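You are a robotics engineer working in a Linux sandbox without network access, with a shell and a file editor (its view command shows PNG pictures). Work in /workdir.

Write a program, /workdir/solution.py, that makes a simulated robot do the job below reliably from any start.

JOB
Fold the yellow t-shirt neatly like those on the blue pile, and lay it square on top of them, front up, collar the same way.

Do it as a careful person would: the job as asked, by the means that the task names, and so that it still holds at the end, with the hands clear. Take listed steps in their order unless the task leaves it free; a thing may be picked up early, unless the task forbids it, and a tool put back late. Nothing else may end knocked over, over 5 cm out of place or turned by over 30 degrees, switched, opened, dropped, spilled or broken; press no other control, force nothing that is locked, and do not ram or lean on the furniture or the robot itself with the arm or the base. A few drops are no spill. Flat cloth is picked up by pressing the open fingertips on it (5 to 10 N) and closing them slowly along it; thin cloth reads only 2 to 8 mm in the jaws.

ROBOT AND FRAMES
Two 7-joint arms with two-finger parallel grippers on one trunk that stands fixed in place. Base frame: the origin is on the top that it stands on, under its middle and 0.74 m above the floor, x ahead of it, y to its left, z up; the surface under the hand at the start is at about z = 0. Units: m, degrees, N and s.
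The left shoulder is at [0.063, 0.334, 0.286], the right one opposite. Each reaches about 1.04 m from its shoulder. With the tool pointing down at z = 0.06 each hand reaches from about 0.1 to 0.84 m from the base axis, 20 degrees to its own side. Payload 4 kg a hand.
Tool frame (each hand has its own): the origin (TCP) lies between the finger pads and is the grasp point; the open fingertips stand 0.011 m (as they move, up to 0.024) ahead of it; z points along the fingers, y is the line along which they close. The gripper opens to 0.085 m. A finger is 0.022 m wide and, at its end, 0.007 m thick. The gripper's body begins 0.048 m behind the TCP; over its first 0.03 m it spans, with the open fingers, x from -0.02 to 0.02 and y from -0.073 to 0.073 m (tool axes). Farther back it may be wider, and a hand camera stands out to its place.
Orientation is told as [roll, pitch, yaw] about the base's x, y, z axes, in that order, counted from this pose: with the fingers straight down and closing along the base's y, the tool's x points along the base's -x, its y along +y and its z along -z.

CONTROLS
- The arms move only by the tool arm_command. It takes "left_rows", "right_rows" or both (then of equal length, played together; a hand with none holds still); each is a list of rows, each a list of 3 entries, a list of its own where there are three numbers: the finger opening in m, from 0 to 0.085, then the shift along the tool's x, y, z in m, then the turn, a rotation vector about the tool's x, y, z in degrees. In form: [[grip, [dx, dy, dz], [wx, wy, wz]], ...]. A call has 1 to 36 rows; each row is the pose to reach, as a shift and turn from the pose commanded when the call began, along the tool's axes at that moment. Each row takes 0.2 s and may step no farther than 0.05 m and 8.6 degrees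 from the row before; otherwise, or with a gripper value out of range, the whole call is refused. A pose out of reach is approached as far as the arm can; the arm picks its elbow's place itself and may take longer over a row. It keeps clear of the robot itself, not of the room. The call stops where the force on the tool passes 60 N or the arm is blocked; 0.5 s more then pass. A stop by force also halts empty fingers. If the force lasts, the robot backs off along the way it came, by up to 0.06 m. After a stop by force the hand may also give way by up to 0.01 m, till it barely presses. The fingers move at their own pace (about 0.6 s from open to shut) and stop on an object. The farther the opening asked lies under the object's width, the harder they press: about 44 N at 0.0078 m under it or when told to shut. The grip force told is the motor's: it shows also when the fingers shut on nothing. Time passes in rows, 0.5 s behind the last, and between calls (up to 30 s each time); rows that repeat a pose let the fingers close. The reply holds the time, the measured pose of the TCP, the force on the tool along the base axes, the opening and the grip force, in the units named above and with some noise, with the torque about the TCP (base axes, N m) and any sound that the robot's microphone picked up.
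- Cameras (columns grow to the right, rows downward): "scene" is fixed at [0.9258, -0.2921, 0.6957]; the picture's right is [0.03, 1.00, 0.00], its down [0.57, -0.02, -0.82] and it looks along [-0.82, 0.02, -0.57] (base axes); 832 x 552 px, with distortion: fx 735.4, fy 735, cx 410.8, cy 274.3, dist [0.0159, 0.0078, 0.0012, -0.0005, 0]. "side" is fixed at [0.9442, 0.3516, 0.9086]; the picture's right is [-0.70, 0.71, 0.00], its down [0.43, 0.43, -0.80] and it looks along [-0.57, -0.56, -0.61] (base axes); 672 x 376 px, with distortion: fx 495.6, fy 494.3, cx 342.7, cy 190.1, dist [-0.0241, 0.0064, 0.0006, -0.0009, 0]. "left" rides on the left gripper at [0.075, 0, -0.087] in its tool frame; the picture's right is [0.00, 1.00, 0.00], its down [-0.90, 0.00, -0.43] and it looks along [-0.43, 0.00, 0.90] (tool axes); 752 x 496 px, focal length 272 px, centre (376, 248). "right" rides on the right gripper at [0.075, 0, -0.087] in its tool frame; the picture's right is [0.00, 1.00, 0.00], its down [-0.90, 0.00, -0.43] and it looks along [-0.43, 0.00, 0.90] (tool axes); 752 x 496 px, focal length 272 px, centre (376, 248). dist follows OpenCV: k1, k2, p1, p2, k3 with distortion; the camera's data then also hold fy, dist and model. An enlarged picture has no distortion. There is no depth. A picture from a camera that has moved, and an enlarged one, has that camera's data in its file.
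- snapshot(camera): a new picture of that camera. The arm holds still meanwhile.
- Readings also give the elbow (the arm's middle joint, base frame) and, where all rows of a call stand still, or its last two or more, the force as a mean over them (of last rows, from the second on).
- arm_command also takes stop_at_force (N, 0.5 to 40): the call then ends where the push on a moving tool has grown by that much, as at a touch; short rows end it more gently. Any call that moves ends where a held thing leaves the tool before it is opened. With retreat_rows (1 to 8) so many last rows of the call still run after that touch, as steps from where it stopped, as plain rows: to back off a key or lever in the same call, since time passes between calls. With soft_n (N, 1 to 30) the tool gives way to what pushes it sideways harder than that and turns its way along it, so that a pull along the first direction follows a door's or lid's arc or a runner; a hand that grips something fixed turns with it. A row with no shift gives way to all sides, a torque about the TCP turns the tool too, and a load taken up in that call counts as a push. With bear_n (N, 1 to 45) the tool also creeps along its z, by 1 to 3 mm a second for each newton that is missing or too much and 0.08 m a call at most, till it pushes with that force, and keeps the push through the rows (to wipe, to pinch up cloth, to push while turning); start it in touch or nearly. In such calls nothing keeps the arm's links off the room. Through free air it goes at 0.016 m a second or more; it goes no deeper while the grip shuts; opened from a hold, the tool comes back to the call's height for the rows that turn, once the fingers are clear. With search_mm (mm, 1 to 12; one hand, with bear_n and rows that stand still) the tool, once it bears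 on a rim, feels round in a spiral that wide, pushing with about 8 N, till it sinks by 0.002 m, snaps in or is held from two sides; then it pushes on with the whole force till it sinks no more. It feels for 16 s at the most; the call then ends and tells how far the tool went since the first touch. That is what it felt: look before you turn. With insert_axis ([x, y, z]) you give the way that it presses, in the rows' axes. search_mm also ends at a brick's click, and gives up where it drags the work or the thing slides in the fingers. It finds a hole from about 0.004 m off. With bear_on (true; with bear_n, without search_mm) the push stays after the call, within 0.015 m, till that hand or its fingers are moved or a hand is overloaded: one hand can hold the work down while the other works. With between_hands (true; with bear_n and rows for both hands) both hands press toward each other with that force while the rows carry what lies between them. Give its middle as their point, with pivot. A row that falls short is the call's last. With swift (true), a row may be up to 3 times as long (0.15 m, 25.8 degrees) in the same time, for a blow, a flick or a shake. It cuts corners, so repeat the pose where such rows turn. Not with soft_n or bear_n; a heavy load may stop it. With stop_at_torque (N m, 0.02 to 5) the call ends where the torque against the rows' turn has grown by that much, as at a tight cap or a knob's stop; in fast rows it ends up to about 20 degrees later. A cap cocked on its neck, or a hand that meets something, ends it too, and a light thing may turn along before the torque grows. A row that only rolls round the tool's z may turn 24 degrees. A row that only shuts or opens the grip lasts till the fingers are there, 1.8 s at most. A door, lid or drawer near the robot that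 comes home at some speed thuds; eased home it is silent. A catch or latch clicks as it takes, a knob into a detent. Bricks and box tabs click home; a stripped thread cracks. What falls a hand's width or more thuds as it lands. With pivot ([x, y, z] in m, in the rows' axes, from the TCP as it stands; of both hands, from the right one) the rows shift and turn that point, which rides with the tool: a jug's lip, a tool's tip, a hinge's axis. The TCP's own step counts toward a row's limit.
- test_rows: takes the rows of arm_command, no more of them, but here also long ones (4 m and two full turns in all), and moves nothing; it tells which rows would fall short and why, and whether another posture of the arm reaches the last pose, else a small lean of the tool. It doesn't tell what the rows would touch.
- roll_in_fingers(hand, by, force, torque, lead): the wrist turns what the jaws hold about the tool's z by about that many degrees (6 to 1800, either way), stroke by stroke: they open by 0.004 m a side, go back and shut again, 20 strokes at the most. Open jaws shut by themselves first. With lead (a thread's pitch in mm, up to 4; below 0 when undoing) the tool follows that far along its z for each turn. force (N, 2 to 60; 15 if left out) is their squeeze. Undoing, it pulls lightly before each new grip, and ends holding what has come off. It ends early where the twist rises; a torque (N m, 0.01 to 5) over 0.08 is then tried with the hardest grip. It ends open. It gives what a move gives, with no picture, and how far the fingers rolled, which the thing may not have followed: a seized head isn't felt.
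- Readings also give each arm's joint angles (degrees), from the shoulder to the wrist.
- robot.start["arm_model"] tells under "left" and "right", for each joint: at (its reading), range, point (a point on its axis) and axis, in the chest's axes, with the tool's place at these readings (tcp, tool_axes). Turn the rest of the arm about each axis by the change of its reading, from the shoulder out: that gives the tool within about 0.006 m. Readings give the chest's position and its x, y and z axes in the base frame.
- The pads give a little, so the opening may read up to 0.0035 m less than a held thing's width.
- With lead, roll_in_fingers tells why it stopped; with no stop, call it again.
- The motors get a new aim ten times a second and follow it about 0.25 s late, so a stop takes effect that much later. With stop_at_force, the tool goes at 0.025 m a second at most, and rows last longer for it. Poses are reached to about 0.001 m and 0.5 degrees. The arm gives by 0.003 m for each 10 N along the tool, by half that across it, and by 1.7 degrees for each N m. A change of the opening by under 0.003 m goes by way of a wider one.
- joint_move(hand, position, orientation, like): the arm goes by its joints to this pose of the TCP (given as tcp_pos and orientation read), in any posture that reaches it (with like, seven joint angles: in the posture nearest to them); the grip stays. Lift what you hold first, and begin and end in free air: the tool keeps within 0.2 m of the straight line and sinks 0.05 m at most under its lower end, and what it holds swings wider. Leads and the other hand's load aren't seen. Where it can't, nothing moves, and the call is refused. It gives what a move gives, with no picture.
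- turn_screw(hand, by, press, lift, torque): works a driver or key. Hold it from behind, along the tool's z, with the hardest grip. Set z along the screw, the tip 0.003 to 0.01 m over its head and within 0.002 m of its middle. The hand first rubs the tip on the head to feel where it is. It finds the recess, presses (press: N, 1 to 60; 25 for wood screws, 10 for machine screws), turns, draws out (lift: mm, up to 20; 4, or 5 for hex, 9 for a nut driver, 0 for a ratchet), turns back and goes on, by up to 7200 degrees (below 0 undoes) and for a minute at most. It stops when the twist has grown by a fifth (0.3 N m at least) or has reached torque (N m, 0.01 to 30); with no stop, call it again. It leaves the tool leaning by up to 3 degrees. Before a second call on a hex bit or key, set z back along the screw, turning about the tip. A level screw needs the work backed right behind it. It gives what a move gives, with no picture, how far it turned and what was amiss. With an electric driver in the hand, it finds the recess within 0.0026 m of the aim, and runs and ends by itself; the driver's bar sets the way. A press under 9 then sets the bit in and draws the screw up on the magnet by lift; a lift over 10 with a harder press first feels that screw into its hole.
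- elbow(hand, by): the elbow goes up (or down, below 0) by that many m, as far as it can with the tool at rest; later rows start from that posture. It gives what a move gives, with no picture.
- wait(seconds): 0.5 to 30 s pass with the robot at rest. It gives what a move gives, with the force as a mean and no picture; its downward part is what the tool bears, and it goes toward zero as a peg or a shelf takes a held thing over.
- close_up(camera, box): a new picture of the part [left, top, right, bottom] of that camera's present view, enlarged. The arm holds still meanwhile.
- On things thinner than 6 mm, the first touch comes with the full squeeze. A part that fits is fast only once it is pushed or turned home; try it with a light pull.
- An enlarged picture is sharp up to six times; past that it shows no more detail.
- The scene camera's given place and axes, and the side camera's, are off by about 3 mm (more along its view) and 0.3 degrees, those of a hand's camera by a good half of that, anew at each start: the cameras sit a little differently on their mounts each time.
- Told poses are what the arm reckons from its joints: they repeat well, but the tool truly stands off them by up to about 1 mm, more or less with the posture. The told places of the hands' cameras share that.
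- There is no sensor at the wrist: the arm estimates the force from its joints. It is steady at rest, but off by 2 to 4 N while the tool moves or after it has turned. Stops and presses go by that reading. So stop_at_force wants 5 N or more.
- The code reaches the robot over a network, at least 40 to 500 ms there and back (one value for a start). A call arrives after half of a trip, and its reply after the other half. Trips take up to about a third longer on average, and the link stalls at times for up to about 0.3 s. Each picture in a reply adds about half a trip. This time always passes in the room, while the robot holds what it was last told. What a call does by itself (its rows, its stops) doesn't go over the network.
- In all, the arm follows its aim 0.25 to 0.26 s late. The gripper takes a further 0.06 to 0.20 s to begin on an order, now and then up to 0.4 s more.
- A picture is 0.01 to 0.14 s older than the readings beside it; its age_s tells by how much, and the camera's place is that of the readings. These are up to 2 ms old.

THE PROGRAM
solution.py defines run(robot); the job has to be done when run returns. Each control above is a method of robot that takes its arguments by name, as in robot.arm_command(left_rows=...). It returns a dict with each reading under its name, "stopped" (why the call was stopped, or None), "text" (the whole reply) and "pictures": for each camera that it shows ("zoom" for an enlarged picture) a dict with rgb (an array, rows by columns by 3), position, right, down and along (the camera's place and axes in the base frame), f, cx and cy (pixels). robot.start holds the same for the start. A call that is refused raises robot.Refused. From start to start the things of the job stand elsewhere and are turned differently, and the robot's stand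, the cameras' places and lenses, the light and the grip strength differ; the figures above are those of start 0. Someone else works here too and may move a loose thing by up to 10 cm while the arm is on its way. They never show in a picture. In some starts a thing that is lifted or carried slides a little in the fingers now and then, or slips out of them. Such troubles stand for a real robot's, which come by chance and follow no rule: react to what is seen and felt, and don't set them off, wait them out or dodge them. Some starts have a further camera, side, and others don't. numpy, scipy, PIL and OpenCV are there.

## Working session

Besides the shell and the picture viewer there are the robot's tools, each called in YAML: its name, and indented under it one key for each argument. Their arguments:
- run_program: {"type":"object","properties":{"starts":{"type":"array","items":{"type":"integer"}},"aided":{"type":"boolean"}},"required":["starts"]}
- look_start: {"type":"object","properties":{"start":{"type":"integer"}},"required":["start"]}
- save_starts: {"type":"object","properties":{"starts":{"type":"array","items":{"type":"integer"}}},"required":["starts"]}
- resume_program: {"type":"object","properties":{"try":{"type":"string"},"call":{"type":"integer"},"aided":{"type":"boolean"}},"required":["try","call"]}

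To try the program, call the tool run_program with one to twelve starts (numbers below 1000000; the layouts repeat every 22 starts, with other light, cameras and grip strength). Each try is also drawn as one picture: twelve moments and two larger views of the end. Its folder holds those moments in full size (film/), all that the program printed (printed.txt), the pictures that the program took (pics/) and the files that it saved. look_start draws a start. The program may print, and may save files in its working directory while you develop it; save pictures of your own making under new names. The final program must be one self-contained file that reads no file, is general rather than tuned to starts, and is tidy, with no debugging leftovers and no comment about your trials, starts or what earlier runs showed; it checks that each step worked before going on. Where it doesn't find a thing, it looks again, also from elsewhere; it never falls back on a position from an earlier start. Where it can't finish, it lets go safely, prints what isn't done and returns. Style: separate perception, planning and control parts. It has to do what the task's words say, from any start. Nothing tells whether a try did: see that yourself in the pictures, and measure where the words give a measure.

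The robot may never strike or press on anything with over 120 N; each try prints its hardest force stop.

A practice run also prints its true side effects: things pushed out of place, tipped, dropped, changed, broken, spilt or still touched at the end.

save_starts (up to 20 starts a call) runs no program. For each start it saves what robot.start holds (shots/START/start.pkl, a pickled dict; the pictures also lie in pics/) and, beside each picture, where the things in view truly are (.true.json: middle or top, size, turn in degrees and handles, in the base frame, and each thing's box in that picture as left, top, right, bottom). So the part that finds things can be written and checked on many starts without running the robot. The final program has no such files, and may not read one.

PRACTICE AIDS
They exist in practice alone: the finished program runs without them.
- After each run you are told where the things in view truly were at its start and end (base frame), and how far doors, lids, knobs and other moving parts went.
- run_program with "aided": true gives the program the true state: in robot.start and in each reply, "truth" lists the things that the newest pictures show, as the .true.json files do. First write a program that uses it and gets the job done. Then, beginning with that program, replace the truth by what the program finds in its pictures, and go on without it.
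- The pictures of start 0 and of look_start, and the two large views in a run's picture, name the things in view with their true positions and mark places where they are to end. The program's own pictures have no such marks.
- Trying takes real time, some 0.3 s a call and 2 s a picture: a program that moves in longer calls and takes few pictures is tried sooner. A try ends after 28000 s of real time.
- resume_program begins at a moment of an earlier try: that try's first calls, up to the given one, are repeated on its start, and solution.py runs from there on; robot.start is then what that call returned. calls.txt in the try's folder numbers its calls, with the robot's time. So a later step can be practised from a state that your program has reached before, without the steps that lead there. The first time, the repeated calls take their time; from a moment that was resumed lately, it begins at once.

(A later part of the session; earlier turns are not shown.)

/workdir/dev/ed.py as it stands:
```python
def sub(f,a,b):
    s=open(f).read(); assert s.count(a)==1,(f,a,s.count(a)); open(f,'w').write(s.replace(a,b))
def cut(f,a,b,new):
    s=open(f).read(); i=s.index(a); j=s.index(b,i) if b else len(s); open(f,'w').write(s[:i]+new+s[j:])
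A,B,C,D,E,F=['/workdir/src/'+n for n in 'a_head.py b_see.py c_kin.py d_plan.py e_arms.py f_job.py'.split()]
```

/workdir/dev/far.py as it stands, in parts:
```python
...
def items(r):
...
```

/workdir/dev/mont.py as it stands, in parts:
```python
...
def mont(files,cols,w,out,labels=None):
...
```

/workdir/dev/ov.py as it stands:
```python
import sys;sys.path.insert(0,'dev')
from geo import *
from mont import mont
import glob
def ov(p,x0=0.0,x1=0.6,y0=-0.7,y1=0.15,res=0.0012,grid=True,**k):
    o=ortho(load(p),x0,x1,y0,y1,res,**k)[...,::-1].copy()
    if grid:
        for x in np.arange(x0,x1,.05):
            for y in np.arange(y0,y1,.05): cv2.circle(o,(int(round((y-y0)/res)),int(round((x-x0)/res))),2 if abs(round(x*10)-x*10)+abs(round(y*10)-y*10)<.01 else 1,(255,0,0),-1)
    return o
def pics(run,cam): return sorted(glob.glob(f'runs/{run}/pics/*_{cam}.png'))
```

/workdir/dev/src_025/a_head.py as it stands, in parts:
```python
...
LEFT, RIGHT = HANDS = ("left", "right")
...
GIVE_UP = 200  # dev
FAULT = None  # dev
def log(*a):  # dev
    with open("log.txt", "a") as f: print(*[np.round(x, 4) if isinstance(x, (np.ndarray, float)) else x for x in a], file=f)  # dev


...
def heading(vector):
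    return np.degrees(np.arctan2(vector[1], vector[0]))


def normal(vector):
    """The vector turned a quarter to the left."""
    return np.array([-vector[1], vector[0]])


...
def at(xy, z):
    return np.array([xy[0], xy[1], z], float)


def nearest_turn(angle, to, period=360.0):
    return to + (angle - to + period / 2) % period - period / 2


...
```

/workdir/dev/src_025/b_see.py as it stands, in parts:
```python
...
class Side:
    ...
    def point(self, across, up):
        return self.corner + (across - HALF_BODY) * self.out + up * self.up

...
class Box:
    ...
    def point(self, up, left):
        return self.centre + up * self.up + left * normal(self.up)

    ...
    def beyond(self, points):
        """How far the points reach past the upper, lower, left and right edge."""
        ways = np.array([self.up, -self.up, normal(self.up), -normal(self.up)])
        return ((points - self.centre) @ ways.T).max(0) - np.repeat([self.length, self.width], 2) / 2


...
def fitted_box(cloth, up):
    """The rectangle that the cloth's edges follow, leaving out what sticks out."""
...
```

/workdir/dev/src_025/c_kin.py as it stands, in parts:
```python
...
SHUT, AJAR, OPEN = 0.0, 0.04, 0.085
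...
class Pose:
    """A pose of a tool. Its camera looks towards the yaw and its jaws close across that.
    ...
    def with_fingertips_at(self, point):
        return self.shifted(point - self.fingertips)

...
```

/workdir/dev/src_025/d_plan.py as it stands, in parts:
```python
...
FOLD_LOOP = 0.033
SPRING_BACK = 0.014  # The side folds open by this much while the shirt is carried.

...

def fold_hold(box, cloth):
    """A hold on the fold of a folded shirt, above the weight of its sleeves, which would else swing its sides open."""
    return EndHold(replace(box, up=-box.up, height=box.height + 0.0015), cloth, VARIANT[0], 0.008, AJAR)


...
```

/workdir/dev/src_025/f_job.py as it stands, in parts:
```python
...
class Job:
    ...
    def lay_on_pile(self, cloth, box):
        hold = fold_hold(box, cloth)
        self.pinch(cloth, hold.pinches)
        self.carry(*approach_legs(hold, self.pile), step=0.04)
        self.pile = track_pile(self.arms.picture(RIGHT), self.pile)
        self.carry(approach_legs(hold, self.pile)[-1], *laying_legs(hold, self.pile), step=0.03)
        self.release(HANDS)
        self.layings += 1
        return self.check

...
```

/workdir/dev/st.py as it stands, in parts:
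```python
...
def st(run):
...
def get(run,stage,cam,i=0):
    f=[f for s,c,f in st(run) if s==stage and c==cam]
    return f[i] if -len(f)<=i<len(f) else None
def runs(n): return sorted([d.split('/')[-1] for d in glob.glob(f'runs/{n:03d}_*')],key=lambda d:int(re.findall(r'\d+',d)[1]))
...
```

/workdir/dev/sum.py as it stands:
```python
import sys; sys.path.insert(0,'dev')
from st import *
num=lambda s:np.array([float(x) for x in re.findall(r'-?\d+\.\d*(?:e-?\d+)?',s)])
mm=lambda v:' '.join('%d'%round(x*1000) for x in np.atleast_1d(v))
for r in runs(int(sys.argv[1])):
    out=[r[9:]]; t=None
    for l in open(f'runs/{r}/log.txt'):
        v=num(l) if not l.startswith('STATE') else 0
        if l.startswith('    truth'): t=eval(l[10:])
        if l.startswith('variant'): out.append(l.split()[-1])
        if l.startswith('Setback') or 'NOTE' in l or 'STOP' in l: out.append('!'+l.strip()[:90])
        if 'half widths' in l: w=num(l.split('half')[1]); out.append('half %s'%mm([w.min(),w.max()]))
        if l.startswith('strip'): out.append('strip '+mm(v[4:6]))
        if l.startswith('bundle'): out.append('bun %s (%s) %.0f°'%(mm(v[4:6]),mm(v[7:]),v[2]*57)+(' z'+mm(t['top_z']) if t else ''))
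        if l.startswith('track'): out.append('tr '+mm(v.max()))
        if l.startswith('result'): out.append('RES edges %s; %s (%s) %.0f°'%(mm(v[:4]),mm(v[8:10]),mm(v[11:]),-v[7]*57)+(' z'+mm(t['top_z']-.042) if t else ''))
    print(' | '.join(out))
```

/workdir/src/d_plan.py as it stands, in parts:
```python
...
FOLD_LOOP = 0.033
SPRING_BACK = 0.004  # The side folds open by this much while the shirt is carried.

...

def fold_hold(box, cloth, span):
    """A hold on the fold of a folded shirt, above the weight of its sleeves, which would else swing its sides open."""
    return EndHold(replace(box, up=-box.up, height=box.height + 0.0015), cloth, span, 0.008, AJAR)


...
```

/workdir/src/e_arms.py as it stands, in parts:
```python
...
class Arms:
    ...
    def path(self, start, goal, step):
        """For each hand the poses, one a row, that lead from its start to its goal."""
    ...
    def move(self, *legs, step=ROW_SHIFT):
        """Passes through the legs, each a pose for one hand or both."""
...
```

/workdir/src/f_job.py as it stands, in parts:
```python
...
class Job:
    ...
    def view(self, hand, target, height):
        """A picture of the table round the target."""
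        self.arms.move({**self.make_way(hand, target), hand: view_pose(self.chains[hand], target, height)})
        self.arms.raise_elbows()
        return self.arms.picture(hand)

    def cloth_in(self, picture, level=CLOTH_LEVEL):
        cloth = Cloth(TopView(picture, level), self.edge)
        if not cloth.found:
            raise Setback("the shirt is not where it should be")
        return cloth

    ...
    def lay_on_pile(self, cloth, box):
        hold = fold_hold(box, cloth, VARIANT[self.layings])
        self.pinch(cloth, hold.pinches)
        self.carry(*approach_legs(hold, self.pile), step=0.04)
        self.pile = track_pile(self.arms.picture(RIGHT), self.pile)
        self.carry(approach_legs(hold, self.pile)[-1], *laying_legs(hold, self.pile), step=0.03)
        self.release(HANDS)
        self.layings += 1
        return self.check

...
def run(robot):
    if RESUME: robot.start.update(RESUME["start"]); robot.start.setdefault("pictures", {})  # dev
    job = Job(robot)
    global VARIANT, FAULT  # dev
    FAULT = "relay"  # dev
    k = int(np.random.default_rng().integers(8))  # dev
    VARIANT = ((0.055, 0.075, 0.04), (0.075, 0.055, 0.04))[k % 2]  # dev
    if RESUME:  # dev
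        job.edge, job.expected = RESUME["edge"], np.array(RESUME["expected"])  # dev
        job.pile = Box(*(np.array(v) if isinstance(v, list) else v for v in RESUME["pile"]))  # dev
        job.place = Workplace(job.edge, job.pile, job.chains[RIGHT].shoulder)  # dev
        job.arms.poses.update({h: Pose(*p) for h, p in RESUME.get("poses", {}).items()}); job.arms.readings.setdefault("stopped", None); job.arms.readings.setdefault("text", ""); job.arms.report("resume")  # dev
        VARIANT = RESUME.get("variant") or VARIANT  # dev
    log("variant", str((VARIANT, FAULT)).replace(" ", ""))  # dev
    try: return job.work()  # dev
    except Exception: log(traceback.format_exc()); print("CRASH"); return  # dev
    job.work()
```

run_program:
  starts: [187,191,195,214,155,156,160,171,172,184,189,190]
  aided: true

```text
start 187: the program ran to its end; ended at 207 s after 90 calls; force stops 0; side effects: none; picture: runs/028_start187/film.png
truly, at the start (base frame, m): yellow t-shirt middle [0.321, -0.395, 0.035], its own corners (two of the hem, then the upper outer ends) [[0.368, -0.396, 0.003], [0.328, -0.383, 0.001], [0.285, -0.317, 0.001], [0.327, -0.499, 0.001]], the middle of its top edge [0.267, -0.402, 0.007], 21% lying open; folded blue t-shirt middle [0.339, 0.025, 0.031], turned 91.0 degrees; folded blue t-shirt middle [0.34, 0.033, 0.01], turned 89.0 degrees
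truly, at the end (base frame, m): yellow t-shirt middle [0.344, 0.026, 0.055], its own corners (two of the hem, then the upper outer ends) [[0.256, -0.014, 0.054], [0.248, 0.059, 0.052], [0.276, 0.039, 0.066], [0.299, -0.034, 0.051]], the middle of its top edge [0.246, 0.039, 0.049], 29% lying open; folded blue t-shirt middle [0.356, 0.027, 0.031], turned 90.0 degrees; folded blue t-shirt middle [0.357, 0.036, 0.01], turned 88.0 degrees
Done: the shirt lies folded on the pile.

start 191: the program ran to its end; ended at 231 s after 99 calls; force stops 0; side effects: none; picture: runs/028_start191/film.png
truly, at the start (base frame, m): yellow t-shirt middle [0.277, -0.287, 0.035], its own corners (two of the hem, then the upper outer ends) [[0.322, -0.276, 0.003], [0.28, -0.274, 0.001], [0.223, -0.221, 0.001], [0.309, -0.386, 0.001]], the middle of its top edge [0.226, -0.308, 0.007], 20% lying open; folded blue t-shirt middle [0.289, 0.125, 0.031], turned 91.0 degrees; folded blue t-shirt middle [0.29, 0.133, 0.01], turned 89.0 degrees
truly, at the end (base frame, m): yellow t-shirt middle [0.29, 0.131, 0.054], its own corners (two of the hem, then the upper outer ends) [[0.21, 0.096, 0.051], [0.212, 0.15, 0.047], [0.202, 0.148, 0.051], [0.223, 0.063, 0.053]], the middle of its top edge [0.18, 0.133, 0.04], 30% lying open; folded blue t-shirt middle [0.298, 0.124, 0.031], turned 92.0 degrees; folded blue t-shirt middle [0.297, 0.132, 0.01], turned 90.0 degrees
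Done: the shirt lies folded on the pile.

start 195: the program ran to its end; ended at 292 s after 122 calls; force stops 0; side effects: none; picture: runs/028_start195/film.png
truly, at the start (base frame, m): yellow t-shirt middle [0.334, -0.218, 0.035], its own corners (two of the hem, then the upper outer ends) [[0.38, -0.225, 0.003], [0.342, -0.207, 0.001], [0.311, -0.135, 0.001], [0.324, -0.322, 0.001]], the middle of its top edge [0.279, -0.216, 0.007], 20% lying open; folded blue t-shirt middle [0.339, 0.125, 0.031], turned 91.0 degrees; folded blue t-shirt middle [0.34, 0.133, 0.01], turned 89.0 degrees
truly, at the end (base frame, m): yellow t-shirt middle [0.344, 0.124, 0.056], its own corners (two of the hem, then the upper outer ends) [[0.258, 0.09, 0.052], [0.294, 0.179, 0.053], [0.234, 0.196, 0.027], [0.344, 0.025, 0.059]], the middle of its top edge [0.241, 0.115, 0.043], 28% lying open; folded blue t-shirt middle [0.348, 0.123, 0.031], turned 93.0 degrees; folded blue t-shirt middle [0.347, 0.131, 0.01], turned 90.0 degrees
Done: the shirt lies folded on the pile.

start 214: the program ran to its end; ended at 219 s after 98 calls; force stops 0; side effects: none; picture: runs/028_start214/film.png
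truly, at the start (base frame, m): yellow t-shirt middle [0.286, -0.278, 0.035], its own corners (two of the hem, then the upper outer ends) [[0.331, -0.268, 0.003], [0.29, -0.265, 0.001], [0.233, -0.211, 0.001], [0.316, -0.378, 0.001]], the middle of its top edge [0.234, -0.298, 0.007], 21% lying open; folded blue t-shirt middle [0.239, 0.125, 0.031], turned 91.0 degrees
truly, at the end (base frame, m): yellow t-shirt middle [0.24, 0.125, 0.055], its own corners (two of the hem, then the upper outer ends) [[0.171, 0.093, 0.052], [0.188, 0.161, 0.043], [0.13, 0.159, 0.026], [0.188, 0.071, 0.051]], the middle of its top edge [0.131, 0.098, 0.056], 29% lying open; folded blue t-shirt middle [0.258, 0.122, 0.031], turned 92.0 degrees; folded blue t-shirt middle [0.257, 0.13, 0.01], turned 89.0 degrees
Done: the shirt lies folded on the pile.

start 155: the program ran to its end; ended at 198 s after 90 calls; force stops 0; side effects: none; picture: runs/028_start155/film.png
truly, at the start (base frame, m): yellow t-shirt middle [0.3, -0.295, 0.035], its own corners (two of the hem, then the upper outer ends) [[0.346, -0.298, 0.003], [0.307, -0.284, 0.001], [0.269, -0.215, 0.001], [0.3, -0.4, 0.001]], the middle of its top edge [0.245, -0.299, 0.007], 21% lying open; folded blue t-shirt middle [0.289, 0.125, 0.031], turned 91.0 degrees; folded blue t-shirt middle [0.29, 0.133, 0.01], turned 89.0 degrees
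truly, at the end (base frame, m): yellow t-shirt middle [0.287, 0.129, 0.055], its own corners (two of the hem, then the upper outer ends) [[0.212, 0.087, 0.052], [0.236, 0.195, 0.052], [0.189, 0.216, 0.034], [0.228, 0.045, 0.056]], the middle of its top edge [0.179, 0.123, 0.043], 30% lying open; folded blue t-shirt middle [0.295, 0.125, 0.031], turned 91.0 degrees; folded blue t-shirt middle [0.295, 0.134, 0.01], turned 89.0 degrees
Done: the shirt lies folded on the pile.

start 156: the program ran to its end; ended at 223 s after 96 calls; force stops 0; side effects: none; picture: runs/028_start156/film.png
truly, at the start (base frame, m): yellow t-shirt middle [0.388, -0.288, 0.035], its own corners (two of the hem, then the upper outer ends) [[0.435, -0.287, 0.003], [0.394, -0.277, 0.001], [0.349, -0.212, 0.001], [0.398, -0.393, 0.001]], the middle of its top edge [0.334, -0.298, 0.007], 20% lying open; folded blue t-shirt middle [0.339, 0.125, 0.031], turned 91.0 degrees; folded blue t-shirt middle [0.34, 0.134, 0.01], turned 89.0 degrees
truly, at the end (base frame, m): yellow t-shirt middle [0.345, 0.126, 0.052], its own corners (two of the hem, then the upper outer ends) [[0.262, 0.077, 0.048], [0.263, 0.131, 0.052], [0.275, 0.115, 0.059], [0.285, 0.041, 0.055]], the middle of its top edge [0.233, 0.128, 0.038], 29% lying open; folded blue t-shirt middle [0.352, 0.123, 0.031], turned 92.0 degrees; folded blue t-shirt middle [0.353, 0.133, 0.01], turned 89.0 degrees
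Done: the shirt lies folded on the pile.

start 160: the program ran to its end; ended at 202 s after 90 calls; force stops 0; side effects: none; picture: runs/028_start160/film.png
truly, at the start (base frame, m): yellow t-shirt middle [0.261, -0.32, 0.035], its own corners (two of the hem, then the upper outer ends) [[0.305, -0.334, 0.003], [0.27, -0.311, 0.001], [0.248, -0.236, 0.001], [0.238, -0.422, 0.001]], the middle of its top edge [0.206, -0.312, 0.007], 21% lying open; folded blue t-shirt middle [0.339, 0.025, 0.031], turned 91.0 degrees; folded blue t-shirt middle [0.34, 0.033, 0.01], turned 89.0 degrees
truly, at the end (base frame, m): yellow t-shirt middle [0.343, 0.029, 0.053], its own corners (two of the hem, then the upper outer ends) [[0.251, -0.005, 0.052], [0.258, 0.052, 0.049], [0.268, 0.027, 0.05], [0.275, -0.061, 0.051]], the middle of its top edge [0.235, 0.036, 0.043], 29% lying open; folded blue t-shirt middle [0.346, 0.024, 0.031], turned 91.0 degrees; folded blue t-shirt middle [0.346, 0.033, 0.01], turned 89.0 degrees
Done: the shirt lies folded on the pile.

start 171: the program ran to its end; ended at 192 s after 90 calls; force stops 0; side effects: none; picture: runs/028_start171/film.png
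truly, at the start (base frame, m): yellow t-shirt middle [0.248, -0.251, 0.035], its own corners (two of the hem, then the upper outer ends) [[0.293, -0.239, 0.003], [0.251, -0.238, 0.001], [0.192, -0.186, 0.001], [0.281, -0.35, 0.001]], the middle of its top edge [0.197, -0.272, 0.007], 21% lying open; folded blue t-shirt middle [0.239, 0.175, 0.031], turned 91.0 degrees
truly, at the end (base frame, m): yellow t-shirt middle [0.234, 0.173, 0.053], its own corners (two of the hem, then the upper outer ends) [[0.2, 0.149, 0.05], [0.196, 0.219, 0.055], [0.119, 0.239, 0.006], [0.165, 0.129, 0.043]], the middle of its top edge [0.143, 0.158, 0.009], 30% lying open; folded blue t-shirt middle [0.26, 0.175, 0.031], turned 93.0 degrees; folded blue t-shirt middle [0.258, 0.182, 0.01], turned 90.0 degrees
Done: the shirt lies folded on the pile.

start 172: the program ran to its end; ended at 213 s after 90 calls; force stops 0; side effects: none; picture: runs/028_start172/film.png
truly, at the start (base frame, m): yellow t-shirt middle [0.31, -0.055, 0.035], its own corners (two of the hem, then the upper outer ends) [[0.354, -0.041, 0.003], [0.313, -0.043, 0.001], [0.25, 0.006, 0.001], [0.351, -0.152, 0.001]], the middle of its top edge [0.261, -0.081, 0.007], 21% lying open; folded blue t-shirt middle [0.289, 0.275, 0.031], turned 91.0 degrees
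truly, at the end (base frame, m): yellow t-shirt middle [0.289, 0.271, 0.047], its own corners (two of the hem, then the upper outer ends) [[0.185, 0.235, 0.033], [0.222, 0.297, 0.058], [0.224, 0.305, 0.061], [0.219, 0.155, 0.001]], the middle of its top edge [0.189, 0.325, 0.052], 34% lying open; folded blue t-shirt middle [0.3, 0.275, 0.031], turned 92.0 degrees; folded blue t-shirt middle [0.3, 0.283, 0.01], turned 89.0 degrees
Done: the shirt lies folded on the pile.

start 184: the program ran to its end; ended at 213 s after 89 calls; force stops 0; side effects: none; picture: runs/028_start184/film.png
truly, at the start (base frame, m): yellow t-shirt middle [0.346, 0.007, 0.035], its own corners (two of the hem, then the upper outer ends) [[0.392, 0.004, 0.003], [0.353, 0.018, 0.001], [0.314, 0.086, 0.001], [0.346, -0.098, 0.001]], the middle of its top edge [0.291, 0.002, 0.007], 21% lying open; folded blue t-shirt middle [0.339, 0.325, 0.031], turned 91.0 degrees; folded blue t-shirt middle [0.34, 0.333, 0.01], turned 89.0 degrees
truly, at the end (base frame, m): yellow t-shirt middle [0.346, 0.32, 0.053], its own corners (two of the hem, then the upper outer ends) [[0.279, 0.277, 0.043], [0.258, 0.339, 0.051], [0.31, 0.322, 0.051], [0.275, 0.22, 0.001]], the middle of its top edge [0.247, 0.354, 0.045], 31% lying open; folded blue t-shirt middle [0.352, 0.327, 0.031], turned 90.0 degrees; folded blue t-shirt middle [0.353, 0.336, 0.01], turned 87.0 degrees
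Done: the shirt lies folded on the pile.

start 189: the program ran to its end; ended at 189 s after 90 calls; force stops 0; side effects: none; picture: runs/028_start189/film.png
truly, at the start (base frame, m): yellow t-shirt middle [0.317, -0.266, 0.035], its own corners (two of the hem, then the upper outer ends) [[0.357, -0.243, 0.003], [0.316, -0.253, 0.001], [0.245, -0.219, 0.001], [0.376, -0.352, 0.001]], the middle of its top edge [0.274, -0.301, 0.007], 21% lying open; folded blue t-shirt middle [0.289, 0.075, 0.031], turned 91.0 degrees; folded blue t-shirt middle [0.29, 0.083, 0.01], turned 89.0 degrees
truly, at the end (base frame, m): yellow t-shirt middle [0.287, 0.076, 0.055], its own corners (two of the hem, then the upper outer ends) [[0.211, 0.049, 0.053], [0.186, 0.119, 0.038], [0.176, 0.123, 0.047], [0.246, -0.013, 0.049]], the middle of its top edge [0.188, 0.048, 0.055], 28% lying open; folded blue t-shirt middle [0.306, 0.072, 0.031], turned 95.0 degrees; folded blue t-shirt middle [0.305, 0.079, 0.01], turned 91.0 degrees
Done: the shirt lies folded on the pile.

start 190: the program ran to its end; ended at 205 s after 91 calls; force stops 0; side effects: none; picture: runs/028_start190/film.png
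truly, at the start (base frame, m): yellow t-shirt middle [0.276, -0.174, 0.035], its own corners (two of the hem, then the upper outer ends) [[0.323, -0.174, 0.003], [0.283, -0.162, 0.001], [0.239, -0.097, 0.001], [0.284, -0.278, 0.001]], the middle of its top edge [0.222, -0.182, 0.007], 21% lying open; folded blue t-shirt middle [0.339, 0.225, 0.031], turned 91.0 degrees; folded blue t-shirt middle [0.34, 0.233, 0.01], turned 89.0 degrees
truly, at the end (base frame, m): yellow t-shirt middle [0.345, 0.232, 0.056], its own corners (two of the hem, then the upper outer ends) [[0.273, 0.199, 0.054], [0.298, 0.267, 0.043], [0.274, 0.297, 0.046], [0.31, 0.149, 0.057]], the middle of its top edge [0.241, 0.227, 0.043], 27% lying open; folded blue t-shirt middle [0.352, 0.224, 0.031], turned 92.0 degrees; folded blue t-shirt middle [0.352, 0.232, 0.01], turned 89.0 degrees
Done: the shirt lies folded on the pile.
```

```bash
cd /workdir && python3 dev/sum.py 28 | sed 's/| tr -\?[0-9]* //g; s/RES edges//g' && cat > dev/seq.py <<'E'
import sys; sys.path.insert(0,'dev')
from st import *
ims=[];lab=[]; K=int(sys.argv[2])
for r in runs(int(sys.argv[1])):
    fs=[f for s,c,f in st(r) if s=='check' and c=='left']
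    L=open(f'runs/{r}/log.txt').read()
    if 'bundle' not in L: continue
    pile=eval(re.findall(r'STATE (.*)',L)[-1])['pile'][0]
    b=[float(x) for x in re.findall(r'bundle Box\(centre=array\(\[(.*?)\]',L)[0].split(',')]
    ims.append(np.ascontiguousarray(np.rot90(ov(get(r,'pick_up','right',0),b[0]-.15,b[0]+.15,b[1]-.15,b[1]+.15,res=.001,z=.016,grid=False),-1))); lab.append(r[9:]+' '+re.findall(r'variant \(\((.*?)[,)]',L)[0])
    for f in (fs+[None]*K)[:K]:
        ims.append(ov(f,pile[0]-0.15,pile[0]+0.15,pile[1]-0.15,pile[1]+0.15,res=.001,z=0.055,grid=False) if f else ims[-1]*0); lab.append('')
mont(ims,(K+1)*(8//(K+1)),1520//((K+1)*(8//(K+1))),'dev/m.png',lab)
E
python3 dev/seq.py 28 3
```

```text
155 | ((0.075,0.055,0.04),'relay') | half 96 99 | strip 418 186 | bun 229 192 (11 -1 0 1) 2° z42 |  -6 -2 8 1; 215 188 (9 -1 3 1) -1° z43 |  3 -2 4 -4; 220 187 (7 1 2 1) 3° z50 |  2 -4 0 22; 221 197 (5 2 1 12) -0° z47
156 | ((0.075,0.055,0.04),'relay') | half 98 101 | strip 424 187 | bun 228 194 (12 1 2 2) 1° z38 |  9 -9 3 16; 215 202 (11 8 2 1) -3° z36 |  5 3 9 10; 220 202 (8 5 4 0) 1° z33 |  3 -4 2 11; 214 198 (10 1 2 2) 0° z34
160 | ((0.055,0.075,0.04),'relay') | half 97 100 | strip 430 185 | bun 226 196 (11 1 27 2) 5° z39 |  2 -2 3 15; 215 196 (10 0 9 3) -3° z34 |  -5 1 11 17; 213 203 (9 2 8 5) -1° z35 |  1 -4 1 27; 213 198 (7 4 12 2) -6° z41
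171 | ((0.075,0.055,0.04),'relay') | half 96 101 | strip 418 189 | bun 226 192 (15 1 3 5) 3° z45 |  1 -4 9 20; 217 201 (13 5 11 6) -0° z37 |  9 4 16 16; 219 203 (19 6 6 12) 2° z33 |  24 -3 14 7; 206 193 (38 1 5 10) 6° z42
172 | ((0.075,0.055,0.04),'relay') | half 86 99 | strip 419 182 | bun 222 200 (9 1 0 1) 4° z40 |  -1 1 18 14; 216 210 (11 3 11 1) 1° z39 |  1 -3 42 18; 217 218 (8 13 17 14) 6° z34 |  7 7 34 22; 226 216 (11 19 13 14) 6° z31
184 | ((0.075,0.055,0.04),'relay') | half 81 91 | strip 421 186 | bun 218 199 (9 4 1 2) -0° z41 |  -9 -1 16 13; 206 203 (9 0 13 2) -1° z35 |  -7 -4 32 20; 208 212 (8 5 14 15) 4° z34 |  -4 -2 25 25; 207 211 (9 5 12 17) 2° z42
187 | ((0.055,0.075,0.04),'relay') | half 87 96 | strip 423 184 | bun 220 197 (9 0 1 3) -2° z39 |  -2 -5 1 18; 208 197 (9 1 11 2) -3° z36 |  -6 -4 17 21; 209 209 (11 -2 11 6) -0° z36 |  -4 -6 15 29; 206 201 (14 3 15 17) -3° z36
189 | ((0.055,0.075,0.04),'relay') | half 94 99 | strip 423 180 | bun 221 187 (19 7 14 15) -3° z43 |  7 -9 5 8; 212 194 (7 4 5 4) 2° z38 |  -1 5 9 15; 214 199 (15 4 7 6) -0° z37 |  1 -5 3 12; 212 197 (9 2 2 5) -0° z39
190 | ((0.075,0.055,0.04),'relay') | half 91 98 | strip 420 180 | bun 222 190 (9 1 11 3) -1° z41 |  1 -6 14 8; 215 196 (9 6 8 4) -1° z40 |  -1 0 9 16; 217 199 (10 5 8 7) 0° z39 |  -3 -6 -5 28; 209 192 (12 12 8 8) -8° z39
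191 | ((0.075,0.055,0.04),'relay') | half 95 101 | strip 422 186 | bun 226 186 (11 0 6 6) -1° z41 |  9 -7 7 16; 221 201 (11 2 7 3) -1° z33 |  5 -1 9 19; 220 205 (12 3 4 8) -0° z33 |  11 -7 0 20; 217 201 (18 0 3 4) -2° z32
195 | ((0.055,0.075,0.04),'relay') | half 68 90 | half 92 101 | half 96 101 | strip 420 186 | bun 219 193 (9 2 0 4) 4° z38 |  -1 -8 9 13; 213 200 (8 3 7 1) -4° z39 |  -6 3 11 14; 214 211 (9 1 5 2) 2° z38 |  1 -6 5 16; 212 192 (12 6 4 14) -2° z40
214 | ((0.075,0.055,0.04),'relay') | !NOTE ['right hand out of reach, approached as far as the arm can: row 1'] | half 95 110 | strip 422 181 | bun 232 187 (9 0 21 0) 2° z37 |  11 -5 1 14; 221 194 (14 8 4 7) -2° z34 |  -1 5 6 16; 218 199 (11 6 7 6) 2° z38 |  -1 1 7 11; 217 195 (5 10 7 6) 0° z38
```

View /workdir/dev/m.png

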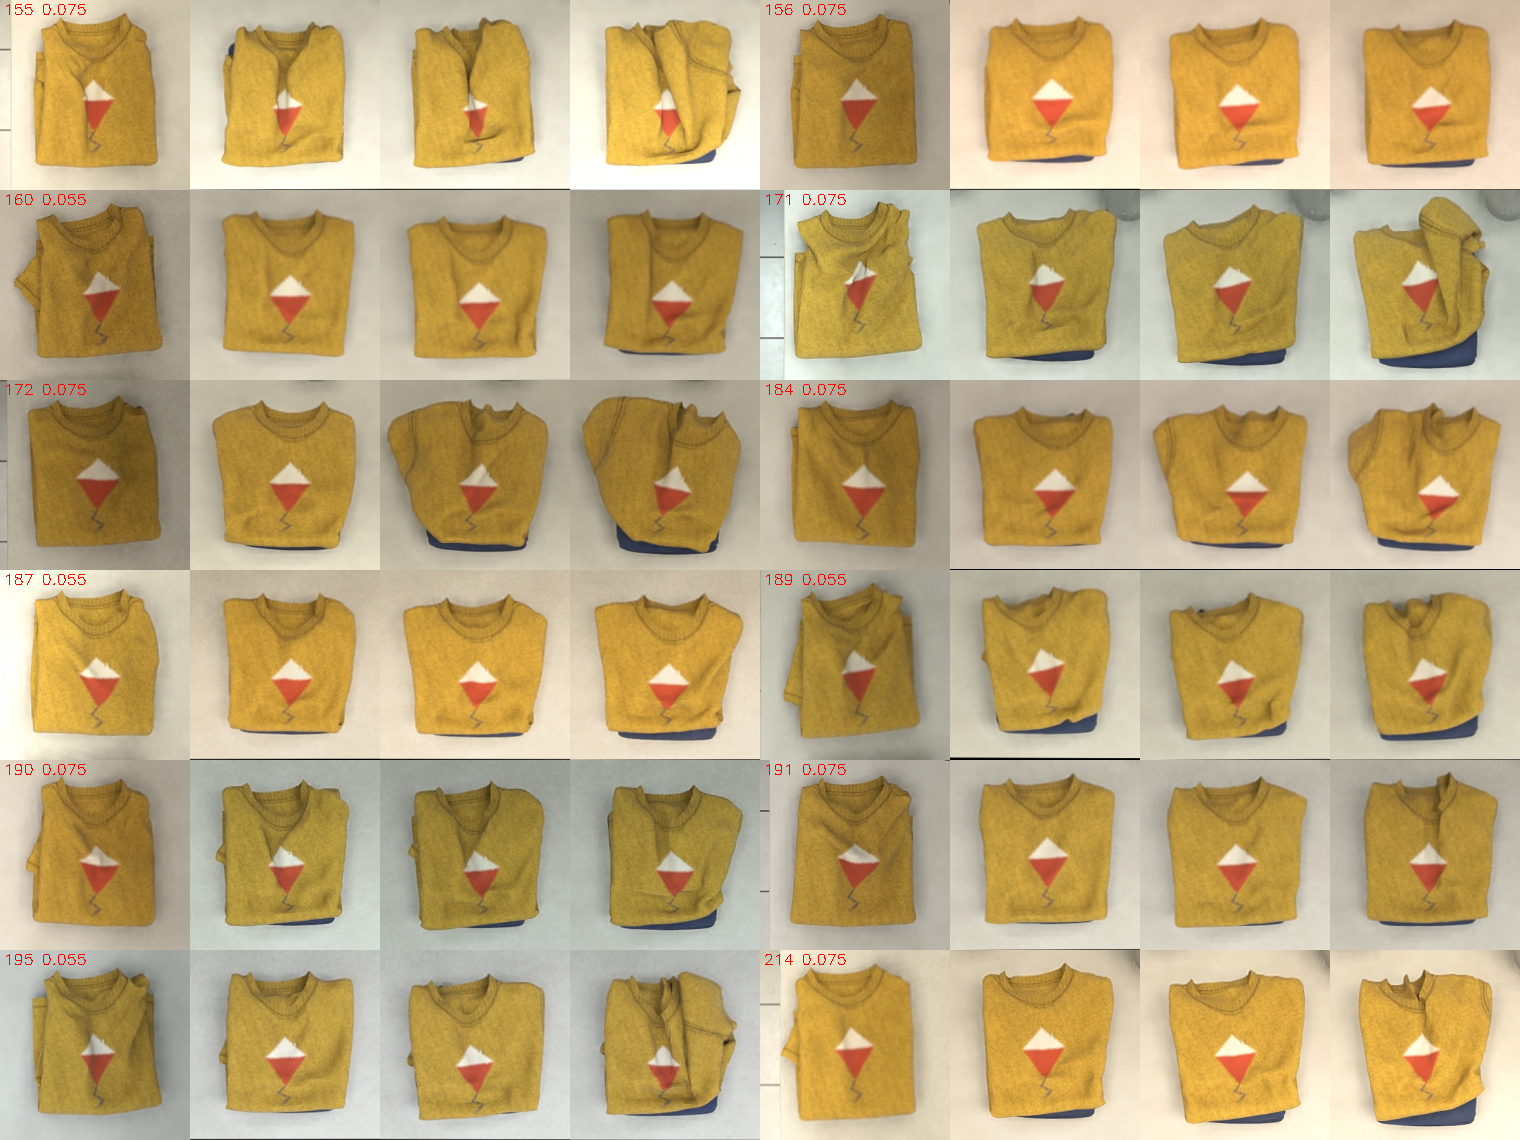

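```bash
cd /workdir && cat > dev/t.py <<'E'
import sys; sys.path.insert(0,'dev')
from st import *
ims=[];lab=[]
for r in '025_start160 025_start172 026_start186 026_start188 025_start154 026_start187 026_start195 026_start191'.split():
    fs=sorted(f for f in glob.glob(f'runs/{r}/pics/*.png') if '/000_' not in f)
    im=cv2.imread(fs[20])[60:420,200:560]
    ims.append(im); lab.append(r[9:])
    ims.append(cv2.imread(fs[18])[40:300,246:506]); lab.append(r[9:])
mont(ims,4,370,'dev/m.png',lab)
E
python3 dev/t.py; for r in runs/025_*; do echo $r $(grep -A2 "lay_on_pile/carry" $r/log.txt | grep -o "gap [0-9.]*" | head -2) $(grep -A2 "fold_in_half/carry" $r/log.txt | grep -o "gap [0-9.]*" | head -2); done
```

```text
runs/025_start154 gap 0.0053 gap 0.0053 gap 0.0037 gap 0.0043
runs/025_start155 gap 0.0055 gap 0.0059 gap 0.0044 gap 0.004
runs/025_start156 gap 0.0045 gap 0.006 gap 0.0036 gap 0.0021
runs/025_start157 gap 0.0052 gap 0.006 gap 0.0032 gap 0.0036
runs/025_start158 gap 0.0044 gap 0.0056 gap 0.004 gap 0.004
runs/025_start160 gap 0.0056 gap 0.0056 gap 0.0038 gap 0.0032
runs/025_start161 gap 0.0048 gap 0.0044 gap 0.0037 gap 0.0039
runs/025_start170 gap 0.0049 gap 0.0057 gap 0.0041 gap 0.0035
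runs/025_start171 gap 0.0057 gap 0.0063 gap 0.0039 gap 0.0036
runs/025_start172 gap 0.0065 gap 0.0061 gap 0.0036 gap 0.0043
runs/025_start174 gap 0.0055 gap 0.006 gap 0.0053 gap 0.004
runs/025_start175 gap 0.0059 gap 0.0068 gap 0.004 gap 0.0024
```

View /workdir/dev/m.png

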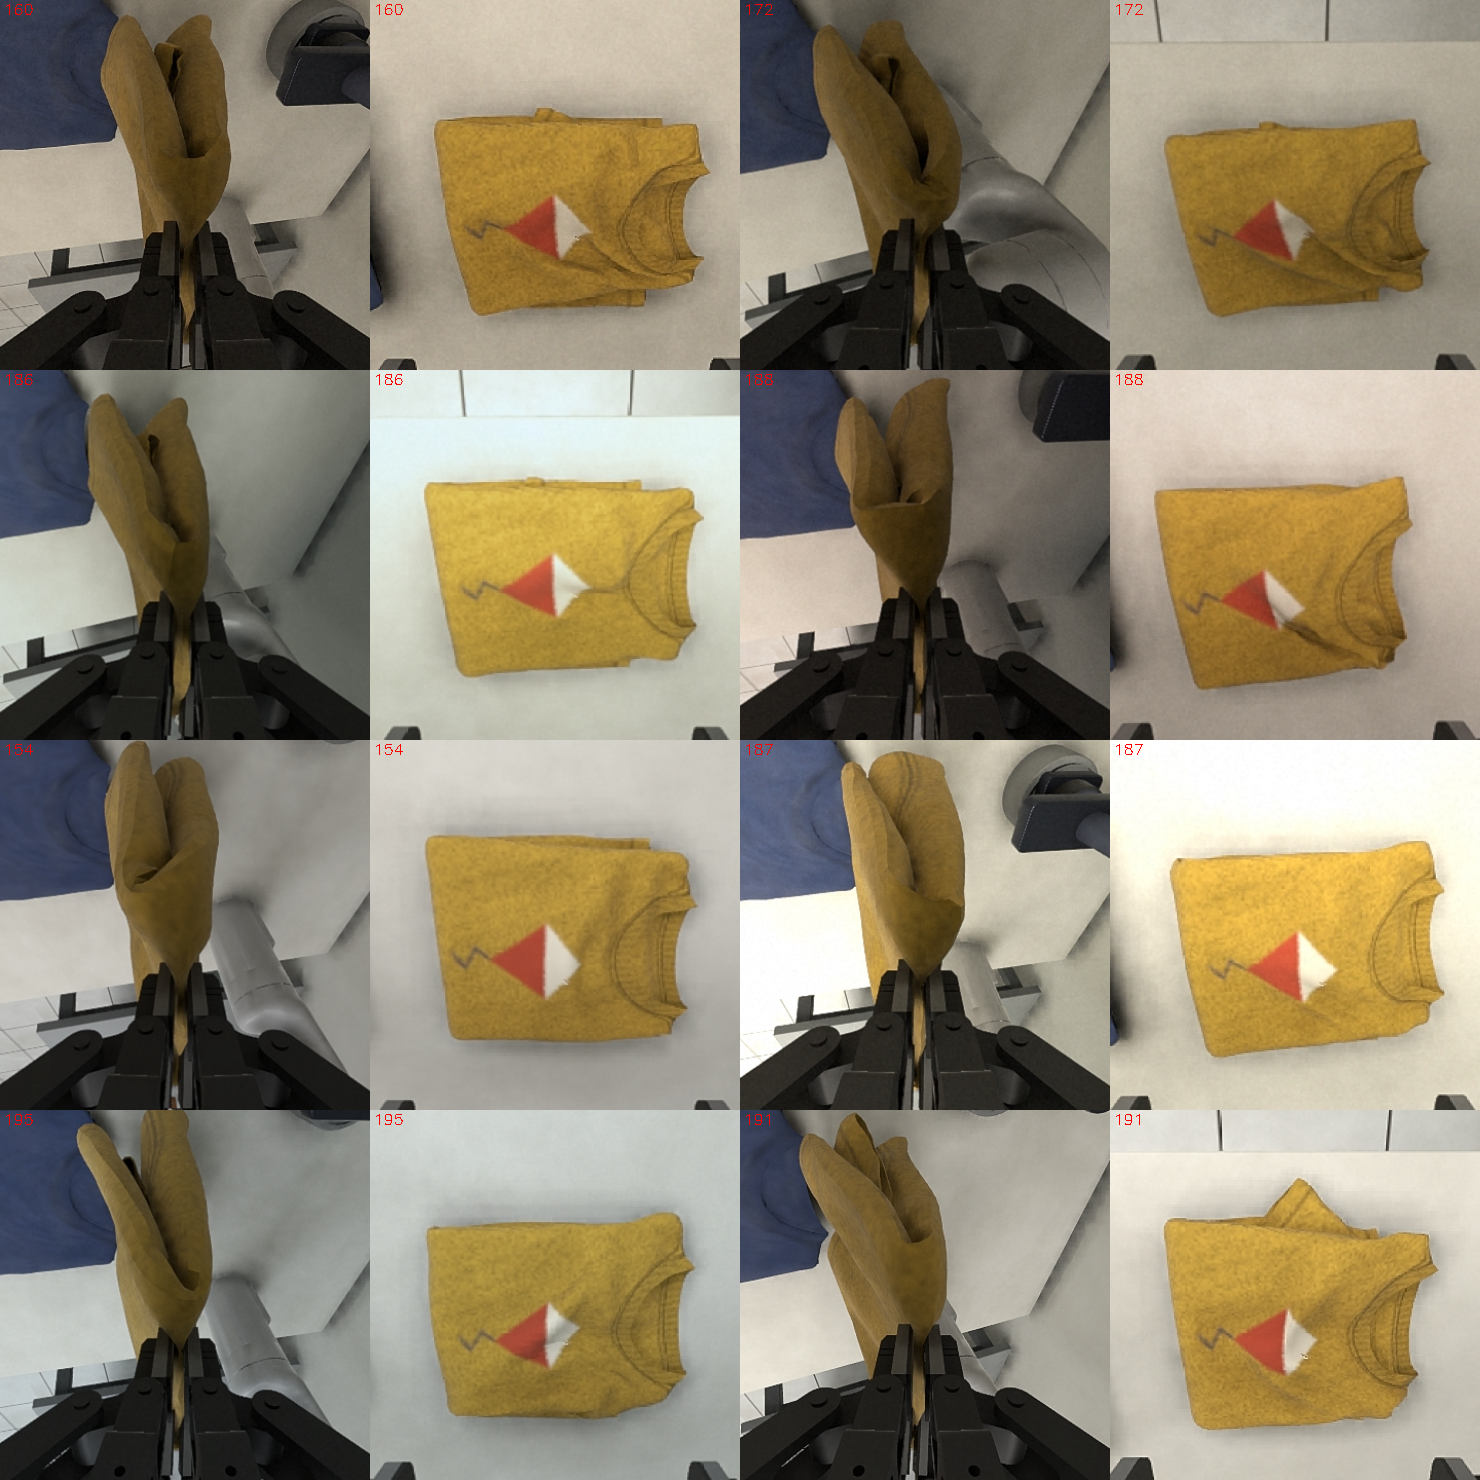

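```bash
cd /workdir && python3 - <<'E'
import sys; sys.path.insert(0,'dev')
from ed import *
sub(D,"SPRING_BACK = 0.004","SPRING_BACK = 0.014")
sub(D,"def fold_hold(box, cloth, span):","def fold_hold(box, cloth):")
sub(D,"cloth, span, 0.008, AJAR)","cloth, 0.07, 0.008, AJAR)")
sub(F,"hold = fold_hold(box, cloth, VARIANT[self.layings])","hold = fold_hold(box, cloth)")
sub(F,'''    FAULT = "relay"  # dev
    k =''','''    FAULT = None  # dev
    k =''')
open(D,'a').write('''

def patting_legs(cloth, pile):
    """The left hand's shut fingers pat the shirt in wherever it stands out over the pile's sides."""
    def leg(up, left, z):
        tips = at(pile.point(up, left), pile.height + z)
        lean = np.interp(tips[0], (0.12, 0.28), (-32, 0))
        return {LEFT: Pose(tips, nearest_turn(heading(pile.up), 180, 180), SHUT, (lean, 0)).with_fingertips_at(tips)}

    legs, offsets = [], cloth.outline - pile.centre
    for side in (1, -1):
        reaches = {up: (side * offsets[np.abs(offsets @ pile.up - up) < 0.015] @ normal(pile.up)).max(initial=0.0)
                   for up in np.linspace(-0.37, 0.37, 7) * pile.length}
        ups = [up for up, reach in reaches.items() if reach > pile.width / 2 + 0.007]
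        if ups:
            outside, inside = side * (max(reaches.values()) + 0.02), side * (pile.width / 2 + VARIANT[0])
            legs += [leg(ups[0], outside, 0.08),
                     *(leg(up, left, VARIANT[1]) for up in ups for left in (outside, inside, inside, outside)),
                     leg(ups[-1], outside, 0.08)]
    return legs
''')
open('dev/exp.py','w').write('''
def _check(self):
    for i in range(3):
        picture = self.view(LEFT, self.pile.centre - (0.06, 0), 0.36)
        cloth = self.cloth_in(picture, self.pile.height + 0.012)
        box = replace(fitted_box(cloth, self.pile.up), height=self.pile.height)
        log("result", self.pile.beyond(cloth.outline), box, box.beyond(cloth.outline), cloth.front_shows)
        legs = patting_legs(cloth, self.pile)
        if i == 2 or not legs: return
        self.arms.move(legs[0])
        self.arms.move(*legs[1:], step=0.015)
Job.check = _check; _check.__name__ = "check"
''')
E
EXP=exp python3 build.py manual 187 check 0.52 0.026 "[0,0]" "(0.0,0.0)"; sed -n 64,72p runs/026_start187/calls.txt;  sed -n 67,70p runs/026_start195/calls.txt
```

```text
1364 lines
64 155.8 s arm_command
65 156.2 s snapshot
66 159.8 s arm_command
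67 163.4 s arm_command
68 166.6 s arm_command
69 166.9 s snapshot
70 171.2 s arm_command
71 171.5 s snapshot
72 174.4 s arm_command
67 162.8 s arm_command
68 166.2 s arm_command
69 166.6 s snapshot
70 171.1 s arm_command
```

resume_program:
  try: "026_start187"
  call: 68
  aided: true

```text
start 187: the program ran to its end; ended at 229 s after 18 calls; force stops 0; side effects: none; picture: runs/029_start187/film.png
truly, at the start (base frame, m): yellow t-shirt middle [0.321, -0.395, 0.035], its own corners (two of the hem, then the upper outer ends) [[0.368, -0.396, 0.003], [0.328, -0.383, 0.001], [0.285, -0.317, 0.001], [0.327, -0.499, 0.001]], the middle of its top edge [0.267, -0.402, 0.007], 21% lying open; folded blue t-shirt middle [0.339, 0.025, 0.031], turned 91.0 degrees; folded blue t-shirt middle [0.34, 0.033, 0.01], turned 89.0 degrees
truly, at the end (base frame, m): yellow t-shirt middle [0.353, 0.03, 0.053], its own corners (two of the hem, then the upper outer ends) [[0.289, 0.016, 0.051], [0.276, 0.078, 0.048], [0.264, 0.045, 0.045], [0.286, 0.029, 0.049]], the middle of its top edge [0.237, 0.035, 0.044], 30% lying open; folded blue t-shirt middle [0.351, 0.026, 0.031], turned 88.0 degrees; folded blue t-shirt middle [0.35, 0.036, 0.01], turned 87.0 degrees
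Done: the shirt lies folded on the pile.
```

```bash
cd /workdir && grep "result\|truth\|blue" runs/029_start187/log.txt | cut -c1-330; cat > dev/chk.py <<'E'
import sys; sys.path.insert(0,'dev')
from st import *
ims=[];lab=[]
for n in sys.argv[1:]:
  for r in runs(int(n)):
    pile=eval(re.findall(r'STATE (.*)',open(f'runs/{r}/log.txt').read())[-1])['pile'][0]
    for f in sorted(glob.glob(f'runs/{r}/pics/*left.png'))[-3:]:
        ims.append(ov(f,pile[0]-0.16,pile[0]+0.16,pile[1]-0.16,pile[1]+0.16,res=0.32/380,z=0.055,grid=False)); lab.append(r[9:]+' '+f.split('/')[-1][:5])
mont(ims,3,380,'dev/m.png',lab)
E
python3 dev/chk.py 29
```

```text
    truth {'centre': [0.345, 0.029, 0.053], 'corners': [[0.25, 0.142, 0.026], [0.251, -0.087, 0.054], [0.447, -0.064, 0.056], [0.443, 0.117, 0.055]], 'top_z': 0.077, 'own_corners': [[0.282, 0.01, 0.051], [0.265, 0.073, 0.049], [0.256, 0.039, 0.044], [0.278, 0.023, 0.05]], 'lies_open': 0.31, 'neck': [0.23, 0.025, 0.043]}
    blue {'centre': [0.344, 0.025, 0.031], 'size': [0.189, 0.229, 0.021], 'yaw': 91.0, 'tilt': 0, 'foot_top_z': [0.021, 0.042]}
    blue {'centre': [0.344, 0.033, 0.01], 'size': [0.189, 0.229, 0.021], 'yaw': 89.0, 'tilt': 0, 'foot_top_z': [-0.002, 0.022]}
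result [ 0.004 -0.008  0.015  0.02 ] Box(centre=array([0.343, 0.031]), up=array([-1.   ,  0.006]), length=0.21687058733535064, width=0.20103393958144739, height=0.042) [0.011 0.001 0.015 0.006] True
    truth {'centre': [0.35, 0.022, 0.053], 'corners': [[0.262, 0.135, 0.022], [0.258, -0.09, 0.055], [0.454, -0.068, 0.056], [0.446, 0.113, 0.054]], 'top_z': 0.078, 'own_corners': [[0.287, 0.004, 0.051], [0.27, 0.065, 0.048], [0.26, 0.031, 0.045], [0.283, 0.017, 0.049]], 'lies_open': 0.3, 'neck': [0.234, 0.019, 0.043]}
    blue {'centre': [0.349, 0.019, 0.031], 'size': [0.189, 0.229, 0.021], 'yaw': 93.0, 'tilt': 0, 'foot_top_z': [0.021, 0.042]}
    blue {'centre': [0.347, 0.028, 0.01], 'size': [0.189, 0.229, 0.021], 'yaw': 90.0, 'tilt': 0, 'foot_top_z': [-0.002, 0.022]}
result [ 0.    -0.002  0.017  0.006] Box(centre=array([0.347, 0.022]), up=array([-1.   , -0.023]), length=0.21878096691097243, width=0.18987074022401734, height=0.042) [ 0.008 -0.     0.011  0.009] True
    truth {'centre': [0.353, 0.03, 0.053], 'corners': [[0.252, -0.074, 0.054], [0.449, -0.069, 0.056], [0.456, 0.113, 0.054], [0.274, 0.149, 0.022]], 'top_z': 0.078, 'own_corners': [[0.289, 0.016, 0.051], [0.276, 0.078, 0.048], [0.264, 0.045, 0.045], [0.286, 0.029, 0.049]], 'lies_open': 0.3, 'neck': [0.237, 0.035, 0.044]}
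    blue {'centre': [0.351, 0.026, 0.031], 'size': [0.189, 0.229, 0.021], 'yaw': 88.0, 'tilt': 0, 'foot_top_z': [0.021, 0.042]}
    blue {'centre': [0.35, 0.036, 0.01], 'size': [0.189, 0.229, 0.021], 'yaw': 87.0, 'tilt': 0, 'foot_top_z': [-0.002, 0.022]}
result [-0.004  0.005  0.001  0.018] Box(centre=array([0.351, 0.03 ]), up=array([-0.998,  0.07 ]), length=0.21902746794084121, width=0.1910632547857421, height=0.042) [0.009 0.001 0.01  0.007] True
```

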